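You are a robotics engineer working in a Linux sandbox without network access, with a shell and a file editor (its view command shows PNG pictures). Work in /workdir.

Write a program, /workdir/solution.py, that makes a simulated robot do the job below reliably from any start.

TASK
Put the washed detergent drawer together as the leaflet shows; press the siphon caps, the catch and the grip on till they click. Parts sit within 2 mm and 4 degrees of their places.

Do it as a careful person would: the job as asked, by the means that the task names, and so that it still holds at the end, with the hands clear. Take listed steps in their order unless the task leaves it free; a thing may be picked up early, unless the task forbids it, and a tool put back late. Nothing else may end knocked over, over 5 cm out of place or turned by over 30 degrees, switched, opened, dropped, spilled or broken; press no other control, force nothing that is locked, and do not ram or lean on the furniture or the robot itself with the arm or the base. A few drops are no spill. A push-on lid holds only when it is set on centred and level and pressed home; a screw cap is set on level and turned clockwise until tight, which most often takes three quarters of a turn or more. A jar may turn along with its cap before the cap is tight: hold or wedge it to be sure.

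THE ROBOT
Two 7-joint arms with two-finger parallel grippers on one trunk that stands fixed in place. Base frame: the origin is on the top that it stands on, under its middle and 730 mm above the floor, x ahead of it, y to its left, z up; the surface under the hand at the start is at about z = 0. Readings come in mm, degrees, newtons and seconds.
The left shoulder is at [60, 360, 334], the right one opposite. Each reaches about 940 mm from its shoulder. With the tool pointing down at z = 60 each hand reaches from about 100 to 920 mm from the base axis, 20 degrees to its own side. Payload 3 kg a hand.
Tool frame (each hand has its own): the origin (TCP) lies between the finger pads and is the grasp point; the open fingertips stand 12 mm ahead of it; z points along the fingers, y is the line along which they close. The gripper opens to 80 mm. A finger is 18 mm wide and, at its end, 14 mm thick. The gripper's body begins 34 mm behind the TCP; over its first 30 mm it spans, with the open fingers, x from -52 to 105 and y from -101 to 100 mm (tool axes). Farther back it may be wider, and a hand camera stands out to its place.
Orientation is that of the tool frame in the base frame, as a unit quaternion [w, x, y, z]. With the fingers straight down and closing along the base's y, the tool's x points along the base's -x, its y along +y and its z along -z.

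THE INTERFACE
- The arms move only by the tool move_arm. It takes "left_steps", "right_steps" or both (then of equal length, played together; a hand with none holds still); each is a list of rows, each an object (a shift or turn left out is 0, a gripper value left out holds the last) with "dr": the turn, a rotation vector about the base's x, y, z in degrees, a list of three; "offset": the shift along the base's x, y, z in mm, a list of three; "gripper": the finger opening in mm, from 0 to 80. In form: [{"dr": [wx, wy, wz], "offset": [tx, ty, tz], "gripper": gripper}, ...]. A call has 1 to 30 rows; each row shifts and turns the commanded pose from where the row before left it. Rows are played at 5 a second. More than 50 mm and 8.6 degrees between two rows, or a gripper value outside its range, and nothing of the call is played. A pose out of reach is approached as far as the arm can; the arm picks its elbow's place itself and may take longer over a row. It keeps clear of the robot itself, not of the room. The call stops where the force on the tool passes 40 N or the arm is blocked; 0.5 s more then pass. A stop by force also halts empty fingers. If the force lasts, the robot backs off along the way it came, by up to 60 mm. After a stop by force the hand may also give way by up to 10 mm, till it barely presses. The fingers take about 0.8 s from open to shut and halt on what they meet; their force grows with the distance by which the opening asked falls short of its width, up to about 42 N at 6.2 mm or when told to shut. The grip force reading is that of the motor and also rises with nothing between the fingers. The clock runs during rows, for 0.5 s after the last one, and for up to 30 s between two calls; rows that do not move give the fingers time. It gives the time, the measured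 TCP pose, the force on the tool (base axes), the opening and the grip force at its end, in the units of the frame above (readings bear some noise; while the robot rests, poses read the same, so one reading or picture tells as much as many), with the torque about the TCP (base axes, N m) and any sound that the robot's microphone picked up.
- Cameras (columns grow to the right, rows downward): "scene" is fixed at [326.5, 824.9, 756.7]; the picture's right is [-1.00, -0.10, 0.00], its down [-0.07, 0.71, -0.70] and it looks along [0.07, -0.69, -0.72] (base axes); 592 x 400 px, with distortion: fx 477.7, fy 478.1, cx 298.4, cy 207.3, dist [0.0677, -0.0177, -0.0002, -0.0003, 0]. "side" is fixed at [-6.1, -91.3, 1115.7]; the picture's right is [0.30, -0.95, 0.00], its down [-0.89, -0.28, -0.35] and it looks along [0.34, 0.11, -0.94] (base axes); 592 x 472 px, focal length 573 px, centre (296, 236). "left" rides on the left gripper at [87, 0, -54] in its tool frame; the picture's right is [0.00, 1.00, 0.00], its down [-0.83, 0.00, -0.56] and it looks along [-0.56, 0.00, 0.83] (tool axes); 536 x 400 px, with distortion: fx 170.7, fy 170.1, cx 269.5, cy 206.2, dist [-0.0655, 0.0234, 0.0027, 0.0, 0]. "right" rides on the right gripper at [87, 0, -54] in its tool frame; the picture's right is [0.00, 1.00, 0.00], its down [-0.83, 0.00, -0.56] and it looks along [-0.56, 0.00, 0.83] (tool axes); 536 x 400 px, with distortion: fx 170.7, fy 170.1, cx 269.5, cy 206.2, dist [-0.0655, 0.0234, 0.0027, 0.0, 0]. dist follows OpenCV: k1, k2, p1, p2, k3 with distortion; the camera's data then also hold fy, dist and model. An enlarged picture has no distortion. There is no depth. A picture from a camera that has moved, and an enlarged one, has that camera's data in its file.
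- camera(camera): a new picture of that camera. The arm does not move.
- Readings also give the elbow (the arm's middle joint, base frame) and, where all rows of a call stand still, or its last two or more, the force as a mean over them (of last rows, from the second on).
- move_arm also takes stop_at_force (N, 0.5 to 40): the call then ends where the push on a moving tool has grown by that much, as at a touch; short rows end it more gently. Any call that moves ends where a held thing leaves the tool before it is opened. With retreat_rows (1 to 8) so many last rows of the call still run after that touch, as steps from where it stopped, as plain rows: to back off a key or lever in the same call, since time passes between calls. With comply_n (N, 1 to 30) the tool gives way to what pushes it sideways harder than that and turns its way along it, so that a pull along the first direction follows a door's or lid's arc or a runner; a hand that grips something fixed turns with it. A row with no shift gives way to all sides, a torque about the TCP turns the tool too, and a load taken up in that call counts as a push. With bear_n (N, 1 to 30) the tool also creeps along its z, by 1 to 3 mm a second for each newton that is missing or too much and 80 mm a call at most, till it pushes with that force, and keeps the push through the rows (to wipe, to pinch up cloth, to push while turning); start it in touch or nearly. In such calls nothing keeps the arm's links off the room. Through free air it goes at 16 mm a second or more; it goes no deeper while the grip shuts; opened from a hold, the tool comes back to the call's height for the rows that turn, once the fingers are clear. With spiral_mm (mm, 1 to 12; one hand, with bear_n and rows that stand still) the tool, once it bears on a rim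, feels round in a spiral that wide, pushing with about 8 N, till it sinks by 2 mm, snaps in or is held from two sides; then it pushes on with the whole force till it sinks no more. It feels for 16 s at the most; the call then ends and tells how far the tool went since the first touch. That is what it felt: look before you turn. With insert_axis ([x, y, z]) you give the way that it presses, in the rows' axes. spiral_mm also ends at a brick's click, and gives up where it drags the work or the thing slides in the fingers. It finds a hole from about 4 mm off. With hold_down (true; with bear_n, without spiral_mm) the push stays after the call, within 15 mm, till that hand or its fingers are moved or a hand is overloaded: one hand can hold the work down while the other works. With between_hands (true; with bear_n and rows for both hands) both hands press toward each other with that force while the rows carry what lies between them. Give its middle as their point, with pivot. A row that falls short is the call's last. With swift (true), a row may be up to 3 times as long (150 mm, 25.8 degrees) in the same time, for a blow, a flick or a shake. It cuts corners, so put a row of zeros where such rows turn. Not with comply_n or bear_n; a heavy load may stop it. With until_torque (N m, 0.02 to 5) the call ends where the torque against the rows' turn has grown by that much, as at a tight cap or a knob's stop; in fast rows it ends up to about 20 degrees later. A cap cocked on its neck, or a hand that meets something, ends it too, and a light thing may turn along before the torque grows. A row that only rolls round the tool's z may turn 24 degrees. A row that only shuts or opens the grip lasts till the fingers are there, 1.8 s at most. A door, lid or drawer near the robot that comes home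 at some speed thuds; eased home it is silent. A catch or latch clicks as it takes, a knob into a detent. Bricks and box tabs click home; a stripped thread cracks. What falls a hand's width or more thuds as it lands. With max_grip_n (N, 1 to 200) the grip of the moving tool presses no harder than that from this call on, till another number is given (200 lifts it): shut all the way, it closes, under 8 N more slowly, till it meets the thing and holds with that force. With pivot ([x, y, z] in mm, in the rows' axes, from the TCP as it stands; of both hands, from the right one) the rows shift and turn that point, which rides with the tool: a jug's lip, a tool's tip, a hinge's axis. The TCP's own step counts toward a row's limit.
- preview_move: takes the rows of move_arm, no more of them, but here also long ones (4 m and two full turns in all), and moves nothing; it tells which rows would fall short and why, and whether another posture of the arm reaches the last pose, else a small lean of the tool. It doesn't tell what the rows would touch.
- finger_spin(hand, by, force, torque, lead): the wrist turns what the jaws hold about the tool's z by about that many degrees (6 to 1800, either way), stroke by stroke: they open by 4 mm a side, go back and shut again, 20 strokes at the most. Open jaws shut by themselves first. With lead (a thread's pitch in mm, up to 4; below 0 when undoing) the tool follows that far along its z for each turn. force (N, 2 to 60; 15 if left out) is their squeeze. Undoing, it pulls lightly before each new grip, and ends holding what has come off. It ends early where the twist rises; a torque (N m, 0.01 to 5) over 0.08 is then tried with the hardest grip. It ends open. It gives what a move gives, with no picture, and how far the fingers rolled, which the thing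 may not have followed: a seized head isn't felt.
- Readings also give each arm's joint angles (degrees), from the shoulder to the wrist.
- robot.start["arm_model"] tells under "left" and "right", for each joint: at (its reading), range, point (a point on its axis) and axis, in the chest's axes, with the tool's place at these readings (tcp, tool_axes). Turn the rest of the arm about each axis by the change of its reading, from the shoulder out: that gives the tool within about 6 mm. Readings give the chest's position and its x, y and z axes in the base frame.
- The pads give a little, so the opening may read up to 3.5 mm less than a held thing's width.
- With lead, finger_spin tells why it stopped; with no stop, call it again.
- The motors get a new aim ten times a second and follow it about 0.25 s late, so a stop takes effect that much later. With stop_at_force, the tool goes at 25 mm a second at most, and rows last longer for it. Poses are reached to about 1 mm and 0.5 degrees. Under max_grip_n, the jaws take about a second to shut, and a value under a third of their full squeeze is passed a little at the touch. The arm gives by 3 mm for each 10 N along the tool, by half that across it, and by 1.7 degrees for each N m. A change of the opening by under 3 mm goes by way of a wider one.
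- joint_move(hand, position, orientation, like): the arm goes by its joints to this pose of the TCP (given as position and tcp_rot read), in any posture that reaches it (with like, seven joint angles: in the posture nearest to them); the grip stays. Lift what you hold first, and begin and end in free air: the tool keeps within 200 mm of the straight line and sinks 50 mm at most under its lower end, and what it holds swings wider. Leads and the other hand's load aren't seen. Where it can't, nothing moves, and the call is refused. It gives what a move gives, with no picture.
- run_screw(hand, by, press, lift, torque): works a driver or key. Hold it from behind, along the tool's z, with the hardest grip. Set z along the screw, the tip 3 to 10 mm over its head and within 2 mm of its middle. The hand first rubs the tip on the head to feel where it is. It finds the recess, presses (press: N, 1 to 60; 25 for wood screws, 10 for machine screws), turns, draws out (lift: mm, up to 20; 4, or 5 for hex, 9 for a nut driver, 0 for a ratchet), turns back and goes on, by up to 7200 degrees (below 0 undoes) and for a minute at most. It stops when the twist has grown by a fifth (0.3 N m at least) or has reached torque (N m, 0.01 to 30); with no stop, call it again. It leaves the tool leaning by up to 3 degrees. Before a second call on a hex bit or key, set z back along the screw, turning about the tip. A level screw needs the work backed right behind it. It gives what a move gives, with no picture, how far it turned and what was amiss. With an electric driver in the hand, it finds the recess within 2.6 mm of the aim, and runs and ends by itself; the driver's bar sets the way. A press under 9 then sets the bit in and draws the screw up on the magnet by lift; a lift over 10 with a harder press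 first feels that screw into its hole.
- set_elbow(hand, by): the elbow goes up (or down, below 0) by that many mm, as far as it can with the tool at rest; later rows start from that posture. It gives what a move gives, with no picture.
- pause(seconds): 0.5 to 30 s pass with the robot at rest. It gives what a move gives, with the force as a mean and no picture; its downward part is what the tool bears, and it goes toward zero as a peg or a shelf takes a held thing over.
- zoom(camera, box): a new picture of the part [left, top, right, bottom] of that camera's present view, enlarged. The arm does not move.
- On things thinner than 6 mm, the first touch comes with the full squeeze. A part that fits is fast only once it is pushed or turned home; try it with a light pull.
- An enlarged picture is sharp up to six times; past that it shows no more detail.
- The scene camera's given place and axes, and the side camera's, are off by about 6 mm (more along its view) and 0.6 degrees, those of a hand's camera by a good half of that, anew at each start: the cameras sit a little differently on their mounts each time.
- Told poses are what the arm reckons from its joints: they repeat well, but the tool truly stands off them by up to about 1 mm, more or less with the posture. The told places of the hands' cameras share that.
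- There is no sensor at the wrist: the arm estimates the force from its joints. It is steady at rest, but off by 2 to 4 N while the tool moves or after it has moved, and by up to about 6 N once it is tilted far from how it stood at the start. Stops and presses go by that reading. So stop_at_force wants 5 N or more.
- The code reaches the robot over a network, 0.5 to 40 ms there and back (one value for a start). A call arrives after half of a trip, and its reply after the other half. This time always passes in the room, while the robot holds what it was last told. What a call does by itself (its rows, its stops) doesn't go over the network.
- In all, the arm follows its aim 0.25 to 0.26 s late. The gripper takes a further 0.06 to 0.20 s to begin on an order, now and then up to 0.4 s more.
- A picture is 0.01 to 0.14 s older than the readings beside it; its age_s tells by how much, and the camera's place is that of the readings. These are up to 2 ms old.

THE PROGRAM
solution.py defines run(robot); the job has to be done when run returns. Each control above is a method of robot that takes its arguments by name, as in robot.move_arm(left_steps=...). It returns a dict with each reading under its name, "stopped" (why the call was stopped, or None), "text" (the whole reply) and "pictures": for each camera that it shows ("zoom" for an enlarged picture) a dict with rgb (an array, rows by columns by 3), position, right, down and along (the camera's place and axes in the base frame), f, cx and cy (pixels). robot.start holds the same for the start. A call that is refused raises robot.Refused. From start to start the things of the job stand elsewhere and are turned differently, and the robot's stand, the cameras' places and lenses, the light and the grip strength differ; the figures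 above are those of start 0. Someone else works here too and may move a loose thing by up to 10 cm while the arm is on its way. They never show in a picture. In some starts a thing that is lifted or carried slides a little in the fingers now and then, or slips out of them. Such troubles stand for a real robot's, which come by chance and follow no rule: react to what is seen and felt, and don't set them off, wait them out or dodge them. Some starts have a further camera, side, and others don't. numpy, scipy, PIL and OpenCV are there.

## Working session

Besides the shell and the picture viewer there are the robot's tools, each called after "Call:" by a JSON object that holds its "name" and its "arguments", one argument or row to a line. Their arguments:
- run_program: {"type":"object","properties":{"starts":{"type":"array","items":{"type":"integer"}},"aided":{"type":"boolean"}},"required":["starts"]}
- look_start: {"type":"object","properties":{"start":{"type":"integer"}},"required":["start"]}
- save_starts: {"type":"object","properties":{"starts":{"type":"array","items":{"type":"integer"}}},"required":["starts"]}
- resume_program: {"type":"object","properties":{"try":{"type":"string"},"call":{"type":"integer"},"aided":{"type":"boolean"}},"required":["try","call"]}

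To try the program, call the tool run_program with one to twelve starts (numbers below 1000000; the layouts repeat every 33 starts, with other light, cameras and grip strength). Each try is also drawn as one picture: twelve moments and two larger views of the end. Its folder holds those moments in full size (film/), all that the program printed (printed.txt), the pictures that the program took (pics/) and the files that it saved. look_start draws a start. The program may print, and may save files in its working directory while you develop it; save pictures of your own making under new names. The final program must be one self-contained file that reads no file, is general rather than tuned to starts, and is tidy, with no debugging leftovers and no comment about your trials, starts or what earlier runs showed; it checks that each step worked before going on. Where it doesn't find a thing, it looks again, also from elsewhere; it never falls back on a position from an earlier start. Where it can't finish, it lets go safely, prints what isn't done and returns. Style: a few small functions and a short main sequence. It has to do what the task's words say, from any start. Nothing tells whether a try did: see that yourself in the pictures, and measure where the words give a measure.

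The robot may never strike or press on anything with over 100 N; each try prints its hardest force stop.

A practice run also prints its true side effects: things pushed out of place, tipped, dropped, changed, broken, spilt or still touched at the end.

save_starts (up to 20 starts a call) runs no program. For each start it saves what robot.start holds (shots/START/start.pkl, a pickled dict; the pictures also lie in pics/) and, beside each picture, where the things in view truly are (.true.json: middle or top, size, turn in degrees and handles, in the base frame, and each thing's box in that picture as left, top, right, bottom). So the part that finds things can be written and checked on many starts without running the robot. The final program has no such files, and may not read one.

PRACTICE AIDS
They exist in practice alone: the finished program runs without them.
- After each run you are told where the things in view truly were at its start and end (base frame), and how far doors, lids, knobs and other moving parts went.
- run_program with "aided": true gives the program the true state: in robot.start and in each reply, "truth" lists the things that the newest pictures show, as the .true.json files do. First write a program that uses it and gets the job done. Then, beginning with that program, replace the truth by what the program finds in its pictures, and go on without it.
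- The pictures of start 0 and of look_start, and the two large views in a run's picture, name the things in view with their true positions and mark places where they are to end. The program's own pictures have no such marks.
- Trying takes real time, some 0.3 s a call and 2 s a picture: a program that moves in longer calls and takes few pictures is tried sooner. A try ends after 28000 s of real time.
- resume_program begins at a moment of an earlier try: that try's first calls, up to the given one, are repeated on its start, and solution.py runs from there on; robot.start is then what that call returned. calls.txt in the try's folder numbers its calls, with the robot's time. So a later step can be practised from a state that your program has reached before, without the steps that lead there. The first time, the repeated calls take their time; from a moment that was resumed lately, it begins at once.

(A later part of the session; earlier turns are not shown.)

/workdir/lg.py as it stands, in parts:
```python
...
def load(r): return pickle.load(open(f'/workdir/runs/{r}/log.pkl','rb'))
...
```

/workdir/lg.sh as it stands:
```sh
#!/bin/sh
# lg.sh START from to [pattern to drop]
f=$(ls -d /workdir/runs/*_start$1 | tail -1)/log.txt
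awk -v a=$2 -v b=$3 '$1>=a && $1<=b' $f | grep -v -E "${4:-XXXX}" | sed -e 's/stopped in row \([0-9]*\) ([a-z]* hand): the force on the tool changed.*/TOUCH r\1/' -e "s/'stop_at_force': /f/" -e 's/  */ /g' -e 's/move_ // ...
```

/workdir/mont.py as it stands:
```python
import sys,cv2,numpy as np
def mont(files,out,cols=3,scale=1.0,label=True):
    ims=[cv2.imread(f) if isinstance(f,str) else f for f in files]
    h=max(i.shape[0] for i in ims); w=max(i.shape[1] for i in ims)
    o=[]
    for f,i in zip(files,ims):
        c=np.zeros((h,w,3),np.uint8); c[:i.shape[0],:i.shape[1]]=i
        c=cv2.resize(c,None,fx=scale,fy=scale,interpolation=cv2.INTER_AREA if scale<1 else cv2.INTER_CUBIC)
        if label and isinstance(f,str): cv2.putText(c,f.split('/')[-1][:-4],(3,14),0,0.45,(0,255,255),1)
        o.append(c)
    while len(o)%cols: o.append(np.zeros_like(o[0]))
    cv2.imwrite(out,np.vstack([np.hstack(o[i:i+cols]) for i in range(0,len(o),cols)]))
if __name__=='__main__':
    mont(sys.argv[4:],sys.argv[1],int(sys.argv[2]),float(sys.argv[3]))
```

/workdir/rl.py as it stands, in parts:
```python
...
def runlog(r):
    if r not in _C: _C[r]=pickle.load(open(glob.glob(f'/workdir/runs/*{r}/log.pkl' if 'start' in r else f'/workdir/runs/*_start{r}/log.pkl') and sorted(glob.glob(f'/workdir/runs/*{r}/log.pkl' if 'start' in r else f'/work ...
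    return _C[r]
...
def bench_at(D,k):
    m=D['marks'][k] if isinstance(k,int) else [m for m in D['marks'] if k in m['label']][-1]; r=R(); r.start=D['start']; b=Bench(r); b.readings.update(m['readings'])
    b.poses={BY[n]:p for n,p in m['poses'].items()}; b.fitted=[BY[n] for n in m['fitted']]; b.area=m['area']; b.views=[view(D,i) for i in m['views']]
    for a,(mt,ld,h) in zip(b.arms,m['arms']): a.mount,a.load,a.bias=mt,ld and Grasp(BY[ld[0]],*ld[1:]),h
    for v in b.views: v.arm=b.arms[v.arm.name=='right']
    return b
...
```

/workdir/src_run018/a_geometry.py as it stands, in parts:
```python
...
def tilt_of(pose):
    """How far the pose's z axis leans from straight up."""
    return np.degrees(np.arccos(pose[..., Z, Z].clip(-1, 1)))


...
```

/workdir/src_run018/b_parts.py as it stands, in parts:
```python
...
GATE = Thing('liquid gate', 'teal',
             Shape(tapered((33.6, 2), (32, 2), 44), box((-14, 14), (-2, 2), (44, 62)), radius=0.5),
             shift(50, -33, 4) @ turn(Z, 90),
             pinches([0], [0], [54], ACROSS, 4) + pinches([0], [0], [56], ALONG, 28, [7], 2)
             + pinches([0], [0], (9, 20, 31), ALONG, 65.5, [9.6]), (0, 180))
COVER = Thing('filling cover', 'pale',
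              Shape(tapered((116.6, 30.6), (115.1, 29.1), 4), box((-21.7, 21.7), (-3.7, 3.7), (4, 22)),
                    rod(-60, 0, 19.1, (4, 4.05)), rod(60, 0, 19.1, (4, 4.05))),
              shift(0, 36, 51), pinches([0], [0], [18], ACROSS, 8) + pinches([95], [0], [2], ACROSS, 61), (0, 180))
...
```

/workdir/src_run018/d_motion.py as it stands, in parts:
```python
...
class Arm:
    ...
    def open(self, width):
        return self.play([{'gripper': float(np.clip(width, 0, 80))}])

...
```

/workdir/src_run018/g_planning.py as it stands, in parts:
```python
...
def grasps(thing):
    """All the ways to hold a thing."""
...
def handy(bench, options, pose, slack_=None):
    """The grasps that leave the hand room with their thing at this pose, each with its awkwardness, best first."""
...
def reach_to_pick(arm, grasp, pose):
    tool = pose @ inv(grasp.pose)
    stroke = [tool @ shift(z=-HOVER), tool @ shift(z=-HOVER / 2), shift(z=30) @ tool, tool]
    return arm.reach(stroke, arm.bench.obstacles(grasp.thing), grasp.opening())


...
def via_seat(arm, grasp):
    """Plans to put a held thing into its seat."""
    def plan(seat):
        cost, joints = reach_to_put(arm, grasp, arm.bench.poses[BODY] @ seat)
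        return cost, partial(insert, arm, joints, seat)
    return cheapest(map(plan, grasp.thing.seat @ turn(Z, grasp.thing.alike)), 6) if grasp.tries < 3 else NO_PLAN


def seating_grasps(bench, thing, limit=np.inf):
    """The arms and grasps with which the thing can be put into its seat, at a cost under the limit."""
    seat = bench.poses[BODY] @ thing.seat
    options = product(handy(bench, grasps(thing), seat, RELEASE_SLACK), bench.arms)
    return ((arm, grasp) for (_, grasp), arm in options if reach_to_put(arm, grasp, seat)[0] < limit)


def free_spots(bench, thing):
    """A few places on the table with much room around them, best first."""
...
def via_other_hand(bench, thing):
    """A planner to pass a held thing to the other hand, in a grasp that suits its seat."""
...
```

View /workdir/runs/018_start126/film.png

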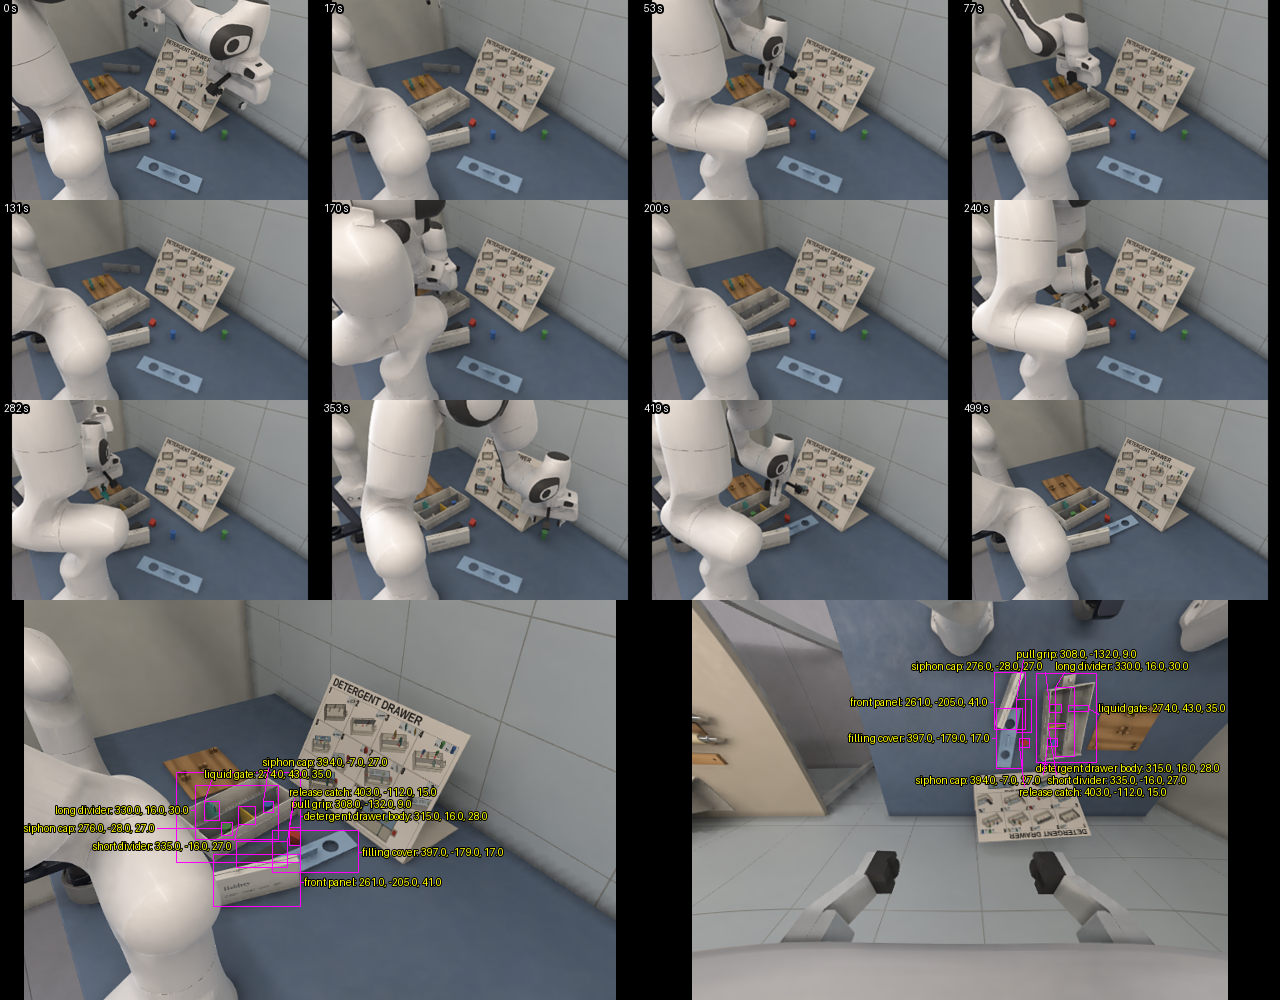

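```bash
cd /workdir && cat > e8.py <<'E'
from rl import *
import ds
D=runlog('018_start126')
ks=[k for k,m in enumerate(D['marks']) if m['label'].startswith('next_move') and m['n']>=225]
for k in ks:
    m=D['marks'][k]; p=m['poses']['filling cover']; print(k,m['n'],p[:3,3].round(1),tilt_of(p).round(1))
print([(i,v['n']) for i,v in enumerate(D['views']) if v['n']>=225])
b=bench_at(D,ks[1])
pose=b.poses[COVER]
H=handy(b,grasps(COVER),pose); print(len(H))
for c,g in H[:8]:
    print(round(c,1),g.width,[ (round(reach_to_pick(a,g,pose)[0],1), round(via_seat(a,g)[0],1)) for a in b.arms])
E
python3 e8.py; ./lg.sh 126 229 231 XXX 200 | head -30
```

```text
64 225 [341.5 -38.5   0.7] 0.4
66 230 [339.1 -22.    3.4] 6.4
68 238 [320.7 -11.6  10.1] 1.3
70 240 [335.4  -8.8   9. ] 3.9
72 242 [334.9  -7.5  10.1] 0.6
74 244 [334.3 -10.4   6.1] 1.9
[(53, 230), (54, 232), (55, 238), (56, 240), (57, 242), (58, 244), (59, 249), (60, 251)]
0
 229 417 go r joint -> [374.5, -65.6, 110.0] F [0.6, -0.3, 1.3] w 80.1 
 230 419 fit 63 view 53 filling cover match 0.69 moved [-2.4 16.5 2.6 6.6 1.3 2.4] [339.1 -22. 3.3] yaw 9.5 tilt 6.4
 230 419 fit 64 view 53 filling cover match 0.33 moved [ 4.2 3.1 2.8 -0.3 0.4 2.3] [345.5 -35.3 25.6] yaw -170.5 tilt 0.5
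 230 419 fit 65 view 53 filling cover match 0.69 moved [ 0.1 0.2 -0.3 0.2 -0. -0.1] [339.2 -21.7 3.1] yaw 9.4 tilt 6.6
 230 419 fit 66 view 53 filling cover match 0.37 moved [ 0.6 -5.2 -5.1 -8.3 -1.2 -0. ] [340.1 -29.5 20.1] yaw -170.6 tilt 2.0
 230 419 < inspect filling cover cpu 1 True
 230 419 < FAILED next_move filling cover : no hand gets at the filling cover or its seat
 230 419 > next_move filling cover
 230 419 > inspect filling cover
 231 419 go r joint -> [375.0, -0.4, 112.0] F [-0.3, 0.6, -1.0] w 80.1 
```

```bash
cd /workdir && python3 rl.py 126 3 0.6 f63 v55 v56 && python3 -c "
from PIL import Image; print(Image.open('pics/m.png').size)"
```

```text
(966, 238)
```

View /workdir/pics/m.png

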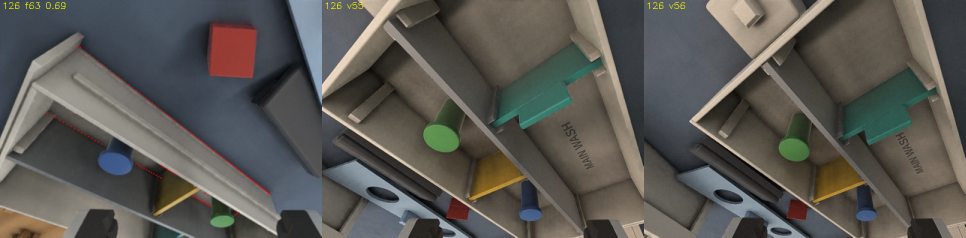

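```bash
cd /workdir && cat runs/018_start130/printed.txt | cut -c1-300; ./lg.sh 130 136 300 ' fit |go [lr] joint.*w [0-9.]* *$|> inspect|> next_move' 170
```

```text
144 the liquid gate slipped out of the fingers
264 the fingers missed the liquid gate
274 there is no place for the liquid gate
274 there is no place for the liquid gate
274 there is no place for the liquid gate
Stopped: there is no place for the liquid gate. Not fitted: liquid gate, blue siphon cap, green siphon cap, filling cover, release catch, front panel, pull grip
real 1259 cpu 232
 137 272 grab r 1 [0 0 0] -> [287.5, 325.0, 120.2] F [0.6, 1.5, -2.3] w 19.8 
 138 273 approach r 7 [ -0.4 -0.8 -30.7] {f12} -> [287.4, 324.0, 89.5] F [-0.8, -0.1, -0.1] w 19.8 
 139 275 approach r 4 [ -0.2 0.2 -18. ] {f12} -> [286.6, 324.8, 71.6] F [1.1, -0.5, -1.0] w 19.8 
 140 277 approach r 3 [ 0.6 -0.5 -12.1] {f12} -> [287.1, 323.9, 59.3] F [-0.1, 0.5, -0.1] w 19.8 
 141 278 grab r 1 [0 0 0] -> [287.3, 323.9, 59.5] F [0.4, 1.7, -0.2] w 3.9 
 142 279 pick r 5 [ 0. 0. 47.] -> [285.7, 324.5, 106.5] F [0.0, 0.4, -0.2] w 3.9 
 142 281 < pick right cpu 0 
 142 281 < next_move liquid gate cpu 0 
 142 281 > insert right
 144 282 go r 1 [0 0 0] -> [289.7, 257.0, 131.1] F [-1.2, 0.6, -1.1] w 79.8 
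 144 284 < FAILED insert right : the liquid gate slipped out of the fingers
 149 291 < inspect liquid gate cpu 2 False
 149 291 > look_around
 161 311 < look_around cpu 2 
 161 311 > search liquid gate
 161 311 < search liquid gate cpu 5 [169. 224.1 1.6] yaw 36.3 tilt 90.0
 164 319 < inspect liquid gate cpu 2 True
 164 319 < next_move liquid gate cpu 48 
 164 319 > pick right
 167 351 grab r 1 [0 0 0] -> [174.4, 217.2, 71.4] F [-0.2, 0.1, 0.5] w 71.8 
 168 352 approach r 6 [ 1.1 -2. -29.7] {f12} -> [175.8, 215.7, 42.3] F [0.0, 0.0, 0.8] w 71.8 
 169 354 approach r 4 [ -0.3 -0.5 -18.6] {f12} -> [175.6, 214.8, 24.2] F [-0.1, 0.2, 0.9] w 71.8 
 170 355 approach r 3 [ -0.1 0.4 -12.5] {f12} -> [175.6, 215.6, 12.3] F [-0.5, 1.6, 1.5] w 71.8 
 171 356 grab r 1 [0 0 0] -> [175.4, 215.6, 12.3] F [0.3, 0.7, 1.2] w 64.2 
 172 358 pick r 4 [ 0. 0. 31.] -> [175.5, 215.2, 42.3] F [-1.5, 0.7, -0.1] w 64.2 
 172 359 < pick right cpu 0 
 172 359 < next_move liquid gate cpu 3 
 172 359 > set_down right
 175 366 set_down r 19 [ 0.9 -0.6 -36.9] {f6} -> [192.8, -92.4, 15.0] F [-0.4, -0.3, 2.4] w 64.2 TOUCH r19
 176 370 release r 1 [0 0 0] -> [192.8, -92.4, 15.0] F [-1.0, -0.7, 1.1] w 74.1 
 177 372 release r 5 [-30. 30.1 42.3] -> [162.9, -62.8, 57.7] F [-1.8, -0.7, 0.9] w 80.1 
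 177 373 < set_down right cpu 0 
 185 387 < inspect liquid gate cpu 1 False
 185 387 > look_around
 189 392 DEVIATES [ 52.6 1.9 10.8 147.3 19. 30.6 -97. ] [66.5, 1.9, -3.1, 147.2, 19.6, 30.7, -97.3]
 194 399 < look_around cpu 2 
 194 399 > search liquid gate
 194 399 < search liquid gate cpu 6 [188.2 -87.4 1.5] yaw 45.1 tilt 90.0
 199 413 < inspect liquid gate cpu 4 True
 205 437 < inspect front panel cpu 1 True
 205 437 < next_move liquid gate cpu 29 
 205 437 > pick right
 208 442 grab r 1 [0 0 0] -> [494.7, -351.6, 127.7] F [0.6, 0.8, 1.5] w 37.7 
 209 444 approach r 6 [ 0.7 -0.7 -29.9] {f12} -> [495.4, -352.2, 97.8] F [-0.4, 0.8, 0.2] w 37.7 
 210 445 approach r 4 [ -0. -0. -18.] {f12} -> [495.5, -352.2, 79.8] F [-0.9, 1.4, -0.2] w 37.7 
 211 447 approach r 3 [ -0.1 0. -12. ] {f12} -> [495.3, -352.3, 67.6] F [0.3, 2.1, -0.9] w 37.7 
 212 448 grab r 1 [0 0 0] -> [495.3, -352.2, 67.7] F [0.0, 2.0, -0.7] w 21.8 
 213 449 pick r 4 [ 0. 0. 33.] -> [495.1, -352.5, 100.9] F [-0.9, 1.6, -1.7] w 21.8 
 213 450 < pick right cpu 0 
 213 450 < next_move liquid gate cpu 2 
 218 459 approach r 3 [ 1.3 -2.7 -11. ] {f12} -> [225.0, -20.7, 90.1] F [-1.7, 0.8, -1.2] w 21.8 
 219 461 approach r 3 [ 0.4 -0.3 -12.7] {f12} -> [225.1, -20.8, 77.0] F [-0.1, 0.3, -2.0] w 21.8 
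 220 462 approach r 2 [ 0.3 -0.2 -7.6] {f12} -> [226.5, -21.6, 69.4] F [0.5, 0.2, -1.0] w 21.8 
 221 463 sweep r 25 [-86.6 -50. 0. ] {f10} -> [138.4, -71.4, 69.9] F [-0.5, 0.9, -2.0] w 21.8 
 222 468 sweep r 6 [ 0. 0. 60.] -> [138.2, -71.4, 129.5] F [0.3, 0.6, -2.2] w 21.8 
 222 470 < next_move liquid gate cpu 3 
 222 470 > set_down right
 226 479 set_down r 19 [ 0.6 -1.8 -36.5] {f6} -> [599.0, -326.4, 67.6] F [0.3, 0.9, 0.9] w 21.8 TOUCH r19
 227 483 release r 1 [0 0 0] -> [598.2, -326.6, 67.3] F [0.8, 0.4, 1.0] w 32.0 
 228 484 release r 6 [-0.4 -0. 60. ] -> [597.6, -327.0, 127.8] F [-0.4, 0.5, -0.8] w 80.1 
 228 486 < set_down right cpu 0 
 236 501 < inspect liquid gate cpu 3 False
 236 501 > look_around
 252 528 < look_around cpu 2 
 252 528 > search liquid gate
 252 528 < search liquid gate cpu 5 [ 122.7 -113.5 1.7] yaw 28.8 tilt 90.0
 255 537 < inspect liquid gate cpu 2 True
 255 537 < next_move liquid gate cpu 15 
 255 537 > pick left
 258 544 grab l 1 [0 0 0] -> [138.9, -139.5, 72.6] F [-1.0, -0.9, -0.7] w 79.6 
 259 545 approach l 7 [ -1.7 -0.7 -30.8] {f12} -> [137.4, -139.9, 41.8] F [-1.9, -1.1, -0.1] w 79.6 
 260 547 approach l 4 [ -0.1 -0.3 -18. ] {f12} -> [137.3, -140.6, 24.0] F [-2.1, -0.4, 0.0] w 79.6 
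 261 548 approach l 3 [ -0. 0.4 -12.2] {f12} -> [137.0, -139.7, 12.1] F [-2.3, -0.3, 1.2] w 79.3 
 262 549 grab l 1 [0 0 0] -> [137.3, -139.4, 12.4] F [-1.8, -0.8, -0.5] w 74.6 stops so far: 1, the hardest at 40 N stopped in row 1 (left hand): the force on the tool pa
 263 550 release l 1 [0 0 0] -> [137.5, -139.2, 12.2] F [-1.9, -0.4, -0.7] w 80.1 stops so far: 2, the hardest at 40 N stopped in row 1 (left hand): the force on the tool
 264 551 release l 5 [ 0.1 0.1 60. ] -> [137.1, -139.3, 72.4] F [-1.7, -1.1, -1.4] w 80.1 stops so far: 2, the hardest at 40 N
 264 553 < FAILED pick left : the fingers missed the liquid gate
 265 553 go l joint -> [141.7, -95.6, 104.4] F [-0.9, -0.5, 0.1] w 80.1 stops so far: 2, the hardest at 40 N
 266 555 < inspect liquid gate cpu 1 True
 266 555 < next_move liquid gate cpu 5 
 266 555 > pick left
 267 555 go l joint -> [137.9, -139.8, 72.2] F [-1.2, 0.7, -2.0] w 80.1 stops so far: 2, the hardest at 40 N
 269 561 grab l 1 [0 0 0] -> [137.9, -139.7, 72.3] F [-1.3, 0.8, -2.1] w 80.1 stops so far: 2, the hardest at 40 N
 270 562 approach l 7 [ -0.5 -1.5 -30.5] {f12} -> [136.8, -141.4, 41.7] F [-1.1, 0.5, -1.1] w 80.1 stops so far: 2, the hardest at 40 N
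 271 563 approach l 4 [ 0.6 0.2 -17.9] {f12} -> [137.2, -141.3, 23.6] F [-2.5, -0.9, -0.4] w 80.1 stops so far: 2, the hardest at 40 N
 272 565 approach l 3 [ 0.2 0.1 -11.8] {f12} -> [137.9, -141.7, 12.0] F [-2.6, -1.0, 1.8] w 79.8 stops so far: 2, the hardest at 40 N
 273 567 grab l 1 [0 0 0] -> [137.7, -141.4, 12.1] F [-1.5, 0.0, 3.0] w 65.8 stops so far: 2, the hardest at 40 N
 274 568 pick l 4 [ 0. 0. 31.] -> [137.9, -141.1, 43.0] F [-2.9, -1.0, -2.3] w 65.8 stops so far: 2, the hardest at 40 N
 274 569 < pick left cpu 0 
 274 569 < FAILED next_move liquid gate : there is no place for the liquid gate
 274 569 < FAILED next_move liquid gate : there is no place for the liquid gate
 274 569 < FAILED next_move liquid gate : there is no place for the liquid gate
 274 569 < FAILED next_move liquid gate : there is no place for the liquid gate
 274 569 < FAILED next_move liquid gate : there is no place for the liquid gate
 274 569 < FAILED next_move liquid gate : there is no place for the liquid gate
 274 569 < FAILED assemble liquid gate : there is no place for the liquid gate
 274 569 > set_down left
 275 569 set_down l 18 [ 0. 0. -35.3] {f6} -> [137.8, -141.5, 12.4] F [-1.8, 0.0, -0.3] w 65.8 stops so far: 3, the hardest at 40 N stopped in row 17 (left hand): the for
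 276 593 release l 1 [0 0 0] -> [137.8, -141.5, 12.3] F [-1.4, 0.2, -0.1] w 75.9 stops so far: 3, the hardest at 40 N
 277 595 release l 5 [ 0.1 0.2 60. ] -> [137.9, -140.8, 72.5] F [-1.4, -1.3, -1.7] w 79.8 stops so far: 3, the hardest at 40 N
 277 596 < set_down left cpu 0 
 278 596 go l joint -> [466.5, 57.0, 387.8] F [-0.9, -2.2, -2.0] w 79.8 stops so far: 3, the hardest at 40 N
 279 598 go l joint -> [321.2, 360.0, 658.7] F [-1.4, -0.6, -1.7] w 79.8 stops so far: 3, the hardest at 40 N
```

```bash
cd /workdir && python3 - <<'E'
from rl import *
D=runlog('018_start130')
print([(i,v['n'],'W' if v['wide'] else '') for i,v in enumerate(D['views']) if v['n']>=140])
E
```

```text
[(35, 146, ''), (36, 149, ''), (37, 151, 'W'), (38, 155, 'W'), (39, 158, 'W'), (40, 161, 'W'), (41, 164, ''), (42, 166, ''), (43, 182, ''), (44, 185, ''), (45, 187, 'W'), (46, 190, 'W'), (47, 192, 'W'), (48, 194, 'W'), (49, 197, ''), (50, 199, ''), (51, 205, ''), (52, 207, ''), (53, 217, ''), (54, 233, ''), (55, 236, ''), (56, 239, 'W'), (57, 242, 'W'), (58, 247, 'W'), (59, 252, 'W'), (60, 255, ''), (61, 257, ''), (62, 266, ''), (63, 268, '')]
```

```bash
cd /workdir && cat t_map.py | head -30; cat > e8.py <<'E'
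from rl import *
import ds
D=runlog('018_start130')
for k,m in enumerate(D['marks']):
    if m['n']>=164 and m['label'].split()[0] in ('next_move','pick','set_down'): print(k,m['n'],m['label'])
b=bench_at(D,[k for k,m in enumerate(D['marks']) if m['n']==274][0])
for t,p in b.poses.items(): print(t.name,p[:3,3].round(),round(np.degrees(np.arctan2(p[1,0],p[0,0]))))
S=list(seating_grasps(b,GATE)); print([(a.name[0],g.width,round(180-tilt_of(g.pose))) for a,g in S])
print(free_spots(b,GATE))
a=b.arms[0]; print(a.load.pose.round(1))
print(via_other_hand(b,GATE)(a,a.load))
E
python3 e8.py
```

```text
from t_plan import *
COL={'white':(255,255,255),'grey':(150,150,150),'yellow':(0,220,220),'teal':(160,160,0),'blue':(255,80,0),'green':(0,200,0),'pale':(255,210,170),'red':(0,0,255),'black':(0,0,0),'wood':(40,100,160)}
def top(b,text='',s=0.42,extra=()):
    im=np.full((int(900*s),int(1200*s),3),90,np.uint8); px=lambda p:((np.column_stack([620-p[:,1],800-p[:,0]])*s)*16).astype(np.int32)
    def poly(p,c,fill=True):
        h=cv2.convexHull(px(p)); (cv2.fillConvexPoly(im,h,c,16,4) if fill else cv2.polylines(im,[h],True,c,1,16,4))
    for bl in [placed(np.eye(4),MAST[:2])]+[placed(a.shoulder,FOOT) for a in b.arms]:
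        for r in bl: poly(np.vstack([rod(*(r[:2]+np.array(q)*r[3:5]),r[6]+.1,(0,0)) for q in product(SIDES,SIDES)]),(120,110,130))
    for th,p in sorted(b.poses.items(),key=lambda o:o[0] is not RACK):
        for sd in th.shape.solids: poly(carry(p,sd),COL[th.colour],th not in(BODY,LEAFLET))
    for th,p in extra:
        for sd in th.shape.solids: poly(carry(p,sd),(255,0,255),False)
    cv2.putText(im,text,(3,16),0,.55,(0,255,255),1); return im
if __name__=='__main__': mont([top(world(n)[0],str(n)) for n in map(int,sys.argv[1:])],'pics/m.png',4)
44 164 pick right
45 172 next_move liquid gate
46 172 set_down right
47 177 next_move liquid gate
53 205 pick right
54 213 next_move liquid gate
55 222 next_move liquid gate
56 222 set_down right
57 228 next_move liquid gate
62 255 pick left
63 264 next_move liquid gate
65 266 pick left
66 274 next_move liquid gate
67 274 next_move liquid gate
68 274 next_move liquid gate
69 274 next_move liquid gate
70 274 next_move liquid gate
71 274 next_move liquid gate
72 274 set_down left
leaflet [517. 125.   1.] -100
drawer body [345.  65.   0.] -87
rack [347. 325.   0.] 0
green siphon cap [ 211. -209.    1.] -101
blue siphon cap [ 253. -194.    1.] -106
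short divider [381.  67.   4.] -177
liquid gate [ 124. -113.   33.] 28
filling cover [ 334. -278.    1.] -95
release catch [ 247. -329.   -0.] -119
front panel [ 600. -325.    0.] 90
pull grip [ 438. -170.   -0.] 4
long divider [348.  66.   4.] -87
[('l', 4, 0), ('r', 4, 0), ('l', 4, 0), ('r', 4, 0), ('l', 4, 0), ('r', 4, 0), ('l', 4, 0), ('r', 4, 0), ('l', 4, 15), ('r', 4, 15), ('l', 4, 15), ('r', 4, 15), ('l', 4, 15), ('r', 4, 15), ('l', 4, 15), ('r', 4, 15), ('l', 4, 15), ('r', 4, 15), ('l', 4, 15), ('r', 4, 15), ('l', 4, 15), ('r', 4, 15), ('l', 4, 15), ('r', 4, 15), ('l', 4, 30), ('r', 4, 30), ('l', 4, 30), ('r', 4, 30), ('l', 4, 30), ('r', 4, 30), ('l', 4, 30), ('r', 4, 30), ('l', 4, 30), ('r', 4, 30), ('l', 4, 30), ('r', 4, 30), ('l', 4, 45), ('r', 4, 45), ('l', 4, 45), ('r', 4, 45), ('l', 4, 45), ('r', 4, 45), ('l', 4, 45), ('r', 4, 45), ('l', 28, 0), ('r', 28, 0), ('l', 28, 0), ('r', 28, 0), ('l', 4, 60), ('r', 4, 60), ('l', 4, 60), ('r', 4, 60)]
[array([ 500., -500.,    0.]), array([625., 475.,   0.]), array([ 575., -200.,    0.]), array([ 200., -100.,    0.]), array([ 625., -500.,    0.]), array([200.,  25.,   0.])]
[[ 0.   0.  -1.  31.3]
 [ 1.  -0.   0.  -0.4]
 [-0.  -1.  -0.   9.9]
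 [ 0.   0.   0.   1. ]]
(inf, None)
```

```bash
cd /workdir && for f in runs/*/log.txt; do grep -H "FAILED.*slipped" $f | grep -v assemble | cut -c1-120; done; echo; cat runs/018_start115/printed.txt runs/018_start99/printed.txt runs/018_start121/printed.txt | cut -c1-200
```

```text
runs/010_start34/log.txt: 115   211 < FAILED insert left : the short divider slipped out of the fingers
runs/011_start76/log.txt: 269   486 < FAILED insert right : the release catch slipped out of the fingers
runs/011_start76/log.txt: 319   599 < FAILED insert right : the release catch slipped out of the fingers
runs/011_start78/log.txt: 307   517 < FAILED pick left : the release catch slipped out of the fingers
runs/011_start78/log.txt: 320   542 < FAILED set_down left : the release catch slipped out of the fingers
runs/011_start85/log.txt: 314   596 < FAILED insert right : the release catch slipped out of the fingers
runs/011_start92/log.txt:  80   173 < FAILED pick left : the long divider slipped out of the fingers
runs/014_start44/log.txt:  65   185 < FAILED hand_over right : the long divider slipped out of the fingers
runs/014_start63/log.txt: 203   303 < FAILED press_home left : the short divider slipped out of the fingers
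runs/014_start63/log.txt: 204   306 < FAILED insert left : the short divider slipped out of the fingers
runs/014_start74/log.txt:  72   187 < FAILED set_down left : the long divider slipped out of the fingers
runs/014_start86/log.txt: 386   676 < FAILED set_down right : the pull grip slipped out of the fingers
runs/014_start86/log.txt: 411   733 < FAILED insert right : the pull grip slipped out of the fingers
runs/018_start115/log.txt: 144   272 < FAILED press_home right : the liquid gate slipped out of the fingers
runs/018_start115/log.txt: 145   275 < FAILED insert right : the liquid gate slipped out of the fingers
runs/018_start115/log.txt: 479   899 < FAILED pick right : the front panel slipped out of the fingers
runs/018_start115/log.txt: 524   968 < FAILED insert right : the pull grip slipped out of the fingers
runs/018_start126/log.txt: 225   411 < FAILED insert left : the filling cover slipped out of the fingers
runs/018_start130/log.txt: 144   284 < FAILED insert right : the liquid gate slipped out of the fingers

144 the liquid gate slipped out of the fingers
204 the drawer body was not found
256 the drawer body was not found
269 the liquid gate did not go home
479 the front panel slipped out of the fingers
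524 the pull grip slipped out of the fingers
real 1739 cpu 320
229 the filling cover does not sit right
241 the fingers missed the filling cover
252 the fingers missed the filling cover
real 1249 cpu 193
73 the left arm fell short
92 the right arm met something
138 the left arm fell short
165 the right arm met something
210 the left arm met something
489 the left arm fell short
523 the front panel is not where it was
536 the left arm met something
real 1935 cpu 502
```

```bash
cd /workdir && ./lg.sh 99 205 275 'go [lr] joint.*w [0-9.]* *$|> inspect|> next_move' 170
```

```text
 205 393 approach l 3 [ 0.4 1.7 -12.2] {f12} -> [417.2, 79.1, 93.0] F [-2.2, -1.7, 2.3] w 7.1 
 206 394 approach l 2 [ 0.8 0.9 -8.8] {f12} -> [418.2, 80.4, 84.3] F [-1.1, -0.1, 1.8] w 7.1 
 207 395 approach l 2 [-0.2 -0.4 -7.1] {f12} -> [418.0, 80.5, 76.9] F [-0.7, -0.3, 0.8] w 7.1 
 207 396 > press_home left
 208 396 press_home l 8 [ 0. 0. -14.7] {f8} -> [418.3, 80.2, 72.7] F [-0.1, 0.3, 1.5] w 7.1 TOUCH r5
 209 398 feel_around l 29 [0. 0. 0.] {'bear_n': 6, 'insert_axis': [0, 0, -1]} -> [417.8, 80.3, 70.4] F [1.0, -1.4, 3.8] w 7.1 
 210 404 press_home l 5 [ 0. 0. -8.2] {f8} -> [418.1, 80.3, 70.3] F [-0.9, -0.9, 1.9] w 7.1 TOUCH r3
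 211 405 press_home l 16 [ 0. 0. -16.] {f14} -> [418.2, 80.4, 70.3] F [0.1, -0.4, 1.0] w 7.1 TOUCH r7
 211 407 left over [0.2 0.4 2.1 0.6 0.3 0.2]
 211 407 < press_home left cpu 0 
 212 407 release l 1 [0 0 0] -> [418.2, 80.7, 70.2] F [-0.9, -0.8, 0.5] w 17.3 
 213 408 release l 5 [ 0.8 0.6 60. ] -> [418.3, 80.9, 130.7] F [-0.2, 0.1, -0.3] w 79.9 
 213 410 > looks_seated filling cover
 216 412 fit 66 view 52 drawer body match 0.67 moved [ 0.9 -0.7 0.1 0.1 -0.2 0. ] [381.6 76.8 0.1] yaw -89.8 tilt 0.3
 216 412 fit 67 view 51 filling cover match 0.28 moved [ 0.4 0.2 1.4 0.8 -1. 0. ] [417.8 77. 52.7] yaw -89.8 tilt 1.5
 222 421 fit 68 view 54 drawer body match 0.64 moved [ 1.4 0.4 0.2 0.1 -0.1 -0.2] [382.8 77.1 0.2] yaw -90.0 tilt 0.2
 222 421 fit 69 view 53 filling cover match 0.52 moved [-0.8 0.1 4.5 -0. -0.8 -0.2] [418. 77.1 55.7] yaw -90.1 tilt 0.9
 226 426 fit 70 view 56 drawer body match 0.50 moved [-0.2 -0.6 0.2 -0. 0.2 -0.1] [382.6 76.5 0.2] yaw -90.0 tilt 0.2
 226 426 fit 71 view 55 filling cover match 0.29 moved [ 0.1 0.4 2.5 1.2 -0.4 0. ] [418.9 76.9 53.6] yaw -90.0 tilt 1.2
 229 430 fit 72 view 58 drawer body match 0.49 moved [ 0.7 -0.2 0.2 -0.1 0.2 0.2] [383.4 76.2 0.2] yaw -89.8 tilt 0.2
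 229 430 fit 73 view 57 filling cover match 0.22 moved [-0.7 0.3 1.6 1.5 -0.3 -0.2] [418.9 76.8 52.7] yaw -90.1 tilt 1.4
 229 430 < looks_seated filling cover cpu 4 False
 229 430 < FAILED insert left : the filling cover does not sit right
 231 432 fit 74 view 59 filling cover match 0.53 moved [-0.5 2.4 2.2 1.1 -0.3 -0. ] [419.1 78.9 53.3] yaw -89.8 tilt 0.9
 231 432 fit 75 view 59 filling cover match 0.65 moved [ 2.1 7.2 -11.7 -1.2 3.6 1.1] [421.7 83.7 61.4] yaw 91.4 tilt 4.0
 231 432 fit 76 view 59 filling cover match 0.73 moved [-1.2 0.7 -1.8 -0.2 1.1 0.1] [420.4 84.4 59.6] yaw 91.5 tilt 5.1
 231 432 fit 77 view 59 filling cover match 0.22 moved [ 5.7 2.1 -3.3 -1. 0.4 -0.2] [425.9 85.2 36.1] yaw -88.9 tilt 4.8
 231 432 < inspect filling cover cpu 1 True
 231 432 < next_move filling cover cpu 9 
 231 432 > pick right
 234 445 fit 78 view 60 filling cover match 0.68 moved [ -2.3 -11.1 -0.1 1.8 -3.3 -1. ] [419.4 72.6 61.3] yaw 90.3 tilt 0.6
 235 445 grab r 1 [0 0 0] -> [428.2, -9.8, 128.1] F [-0.4, 0.5, 0.1] w 76.8 
 236 447 approach r 8 [ -8.9 -12. -32.8] {f12} -> [419.8, -21.9, 95.2] F [0.3, -0.1, -0.9] w 76.8 
 237 449 approach r 4 [ -0.7 0.2 -17.9] {f12} -> [419.1, -22.2, 77.7] F [-0.1, 0.9, -0.2] w 76.8 
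 238 450 approach r 3 [ -0.1 0.6 -12.4] {f12} -> [418.2, -21.0, 65.5] F [-0.1, -0.3, -1.1] w 76.8 
 239 451 grab r 1 [0 0 0] -> [418.6, -20.9, 65.6] F [-0.7, -0.5, 1.5] w 67.0 
 240 457 release r 1 [0 0 0] -> [418.5, -20.9, 65.5] F [-0.2, -0.5, -1.5] w 77.2 
 241 458 release r 5 [ 0.3 -0.3 60. ] -> [418.6, -21.5, 125.4] F [-0.5, 1.1, -1.0] w 79.9 
 241 460 < FAILED pick right : the fingers missed the filling cover
 243 462 fit 79 view 61 filling cover match 0.56 moved [-3. 1.5 1. -0.2 -1.2 -0.4] [416.4 74.1 62.2] yaw 89.9 tilt 0.8
 243 462 fit 80 view 61 filling cover match 0.19 moved [ 14.1 -33.6 0.5 6.7 -5.6 -1. ] [433.3 39.1 39.8] yaw -90.3 tilt 8.8
 243 462 fit 81 view 61 filling cover match 0.56 moved [-0. 0.1 0.1 -0.1 0.1 -0. ] [416.4 74.2 62.3] yaw 89.9 tilt 0.6
 243 462 fit 82 view 61 filling cover match 0.13 moved [-1.4 0.5 -2.8 -6. -5.7 -2.4] [415.3 74.7 37.5] yaw -92.8 tilt 8.7
 243 462 < inspect filling cover cpu 1 True
 243 462 < next_move filling cover cpu 10 
 243 462 > pick right
 245 474 fit 83 view 62 filling cover match 0.74 moved [ 1.9 0.1 4.4 -0.3 1.1 -0.1] [418.3 74.2 66.6] yaw 89.8 tilt 0.3
 246 474 grab r 1 [0 0 0] -> [415.9, 169.2, 120.3] F [0.2, 0.2, 0.2] w 76.8 
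 247 475 approach r 6 [ 1.8 0.9 -26.1] {f12} -> [417.0, 169.3, 94.7] F [1.2, 1.7, -0.3] w 76.8 
 248 477 approach r 4 [ 0.6 0.8 -18.5] {f12} -> [418.7, 170.1, 76.1] F [0.0, 0.5, -0.4] w 76.8 
 249 478 approach r 3 [ -1.2 -0.1 -11.9] {f12} -> [417.3, 170.0, 64.5] F [1.2, 0.3, -0.5] w 76.8 
 250 480 grab r 1 [0 0 0] -> [417.4, 170.0, 64.6] F [0.9, 0.4, -0.1] w 67.0 
 251 485 release r 1 [0 0 0] -> [417.4, 170.0, 64.5] F [0.8, 0.6, -0.2] w 77.2 
 252 487 release r 6 [ 0.6 0.1 60. ] -> [417.6, 170.9, 123.9] F [0.7, 0.9, 0.2] w 79.9 
 252 489 < FAILED pick right : the fingers missed the filling cover
 254 491 fit 84 view 63 filling cover match 0.55 moved [-2.7 -0.7 -3.8 0.1 -0.3 0.2] [415.6 73.5 62.8] yaw 90.0 tilt 0.1
 254 491 fit 85 view 63 filling cover match 0.57 moved [ 0.8 5.4 7.7 0.7 -2.7 0.6] [418.9 79.5 52.3] yaw -89.6 tilt 2.4
 254 491 fit 86 view 63 filling cover match 0.56 moved [-0.2 -0. 0.3 -0.1 0.1 -0.1] [418.7 79.5 52.6] yaw -89.6 tilt 2.3
 254 491 fit 87 view 63 filling cover match 0.43 moved [-6.6 -1.4 1.4 7.1 -9.9 1.4] [411.4 77.9 75.6] yaw 92.5 tilt 14.5
 254 491 < inspect filling cover cpu 1 True
 254 491 < next_move filling cover cpu 3 
 254 491 > pick right
 256 496 fit 88 view 64 filling cover match 0.58 moved [ 0.2 -4. 5.2 -0.5 1. -0.4] [419.1 75.5 57.5] yaw -90.0 tilt 1.3
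 257 496 grab r 1 [0 0 0] -> [415.5, 78.8, 129.9] F [0.6, -1.3, -0.3] w 24.5 
 258 497 approach r 6 [ 1.4 -2.9 -25.2] {f12} -> [416.6, 75.8, 105.0] F [-0.2, -0.2, 0.4] w 24.5 
 259 499 approach r 4 [ 0.7 0.2 -18.3] {f12} -> [417.9, 75.5, 86.7] F [-0.7, 0.1, -1.7] w 24.5 
 260 500 approach r 3 [ -0.3 0.5 -12. ] {f12} -> [417.8, 76.1, 74.5] F [-0.5, 1.0, 0.2] w 24.5 
 261 502 grab r 1 [0 0 0] -> [417.8, 76.1, 74.5] F [0.2, 0.9, 0.6] w 7.5 
 262 503 pick r 4 [ 0. 0. 31.] -> [417.6, 75.7, 106.2] F [1.4, -0.5, -2.7] w 7.1 
 262 504 < pick right cpu 0 
 262 504 < next_move filling cover cpu 0 
 262 504 > insert right
 263 505 > aim right
 264 505 fit 89 view 65 filling cover match 0.69 moved [-0.9 4.1 -4.2 0.9 0.3 -0.3] [419.3 79.9 84.4] yaw -90.3 tilt 0.9
 265 505 fit 90 view 66 drawer body match 0.74 moved [-1.8 0.7 -0.1 0.1 0.2 -0.3] [381.6 77. -0.1] yaw -90.1 tilt 0.2
 265 505 < aim right cpu 0 
 266 505 approach r 2 [-1.7 -2.7 -8.5] {f12} -> [418.5, 74.6, 97.8] F [0.9, 1.4, -1.0] w 7.1 
 267 506 approach r 2 [-0.7 -0.9 -9.1] {f12} -> [417.5, 73.4, 88.1] F [-0.3, 1.8, -0.8] w 7.1 
 268 507 approach r 2 [ 0.3 0.3 -6.4] {f12} -> [418.0, 73.6, 81.8] F [0.0, 1.6, -0.5] w 7.1 
 268 508 > press_home right
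 269 508 press_home r 8 [ 0. 0. -15.1] {f8} -> [417.8, 73.7, 76.4] F [-0.3, 1.6, -0.5] w 7.1 TOUCH r6
 270 510 feel_around r 29 [0. 0. 0.] {'bear_n': 6, 'insert_axis': [0, 0, -1]} -> [418.8, 74.0, 72.3] F [0.0, -1.9, 7.5] w 7.1 
 271 516 press_home r 3 [ 0. 0. -5.6] {f8} -> [418.4, 73.7, 72.4] F [-1.0, -0.3, -0.7] w 7.1 TOUCH r3
 272 518 press_home r 16 [ 0. 0. -16.] {f14} -> [418.1, 73.9, 72.3] F [-0.4, 0.8, -0.4] w 7.1 TOUCH r7
 272 520 left over [ 0.3 0.2 -0.4 0.4 -0.3 -0.1]
 272 520 < press_home right cpu 0 
 273 520 release r 1 [0 0 0] -> [418.1, 73.9, 72.2] F [-0.2, 0.3, -0.9] w 17.3 
 274 521 release r 6 [ 0.2 0.3 60. ] -> [417.7, 74.3, 132.2] F [0.3, -0.3, 0.4] w 79.9 
 274 523 > looks_seated filling cover
```

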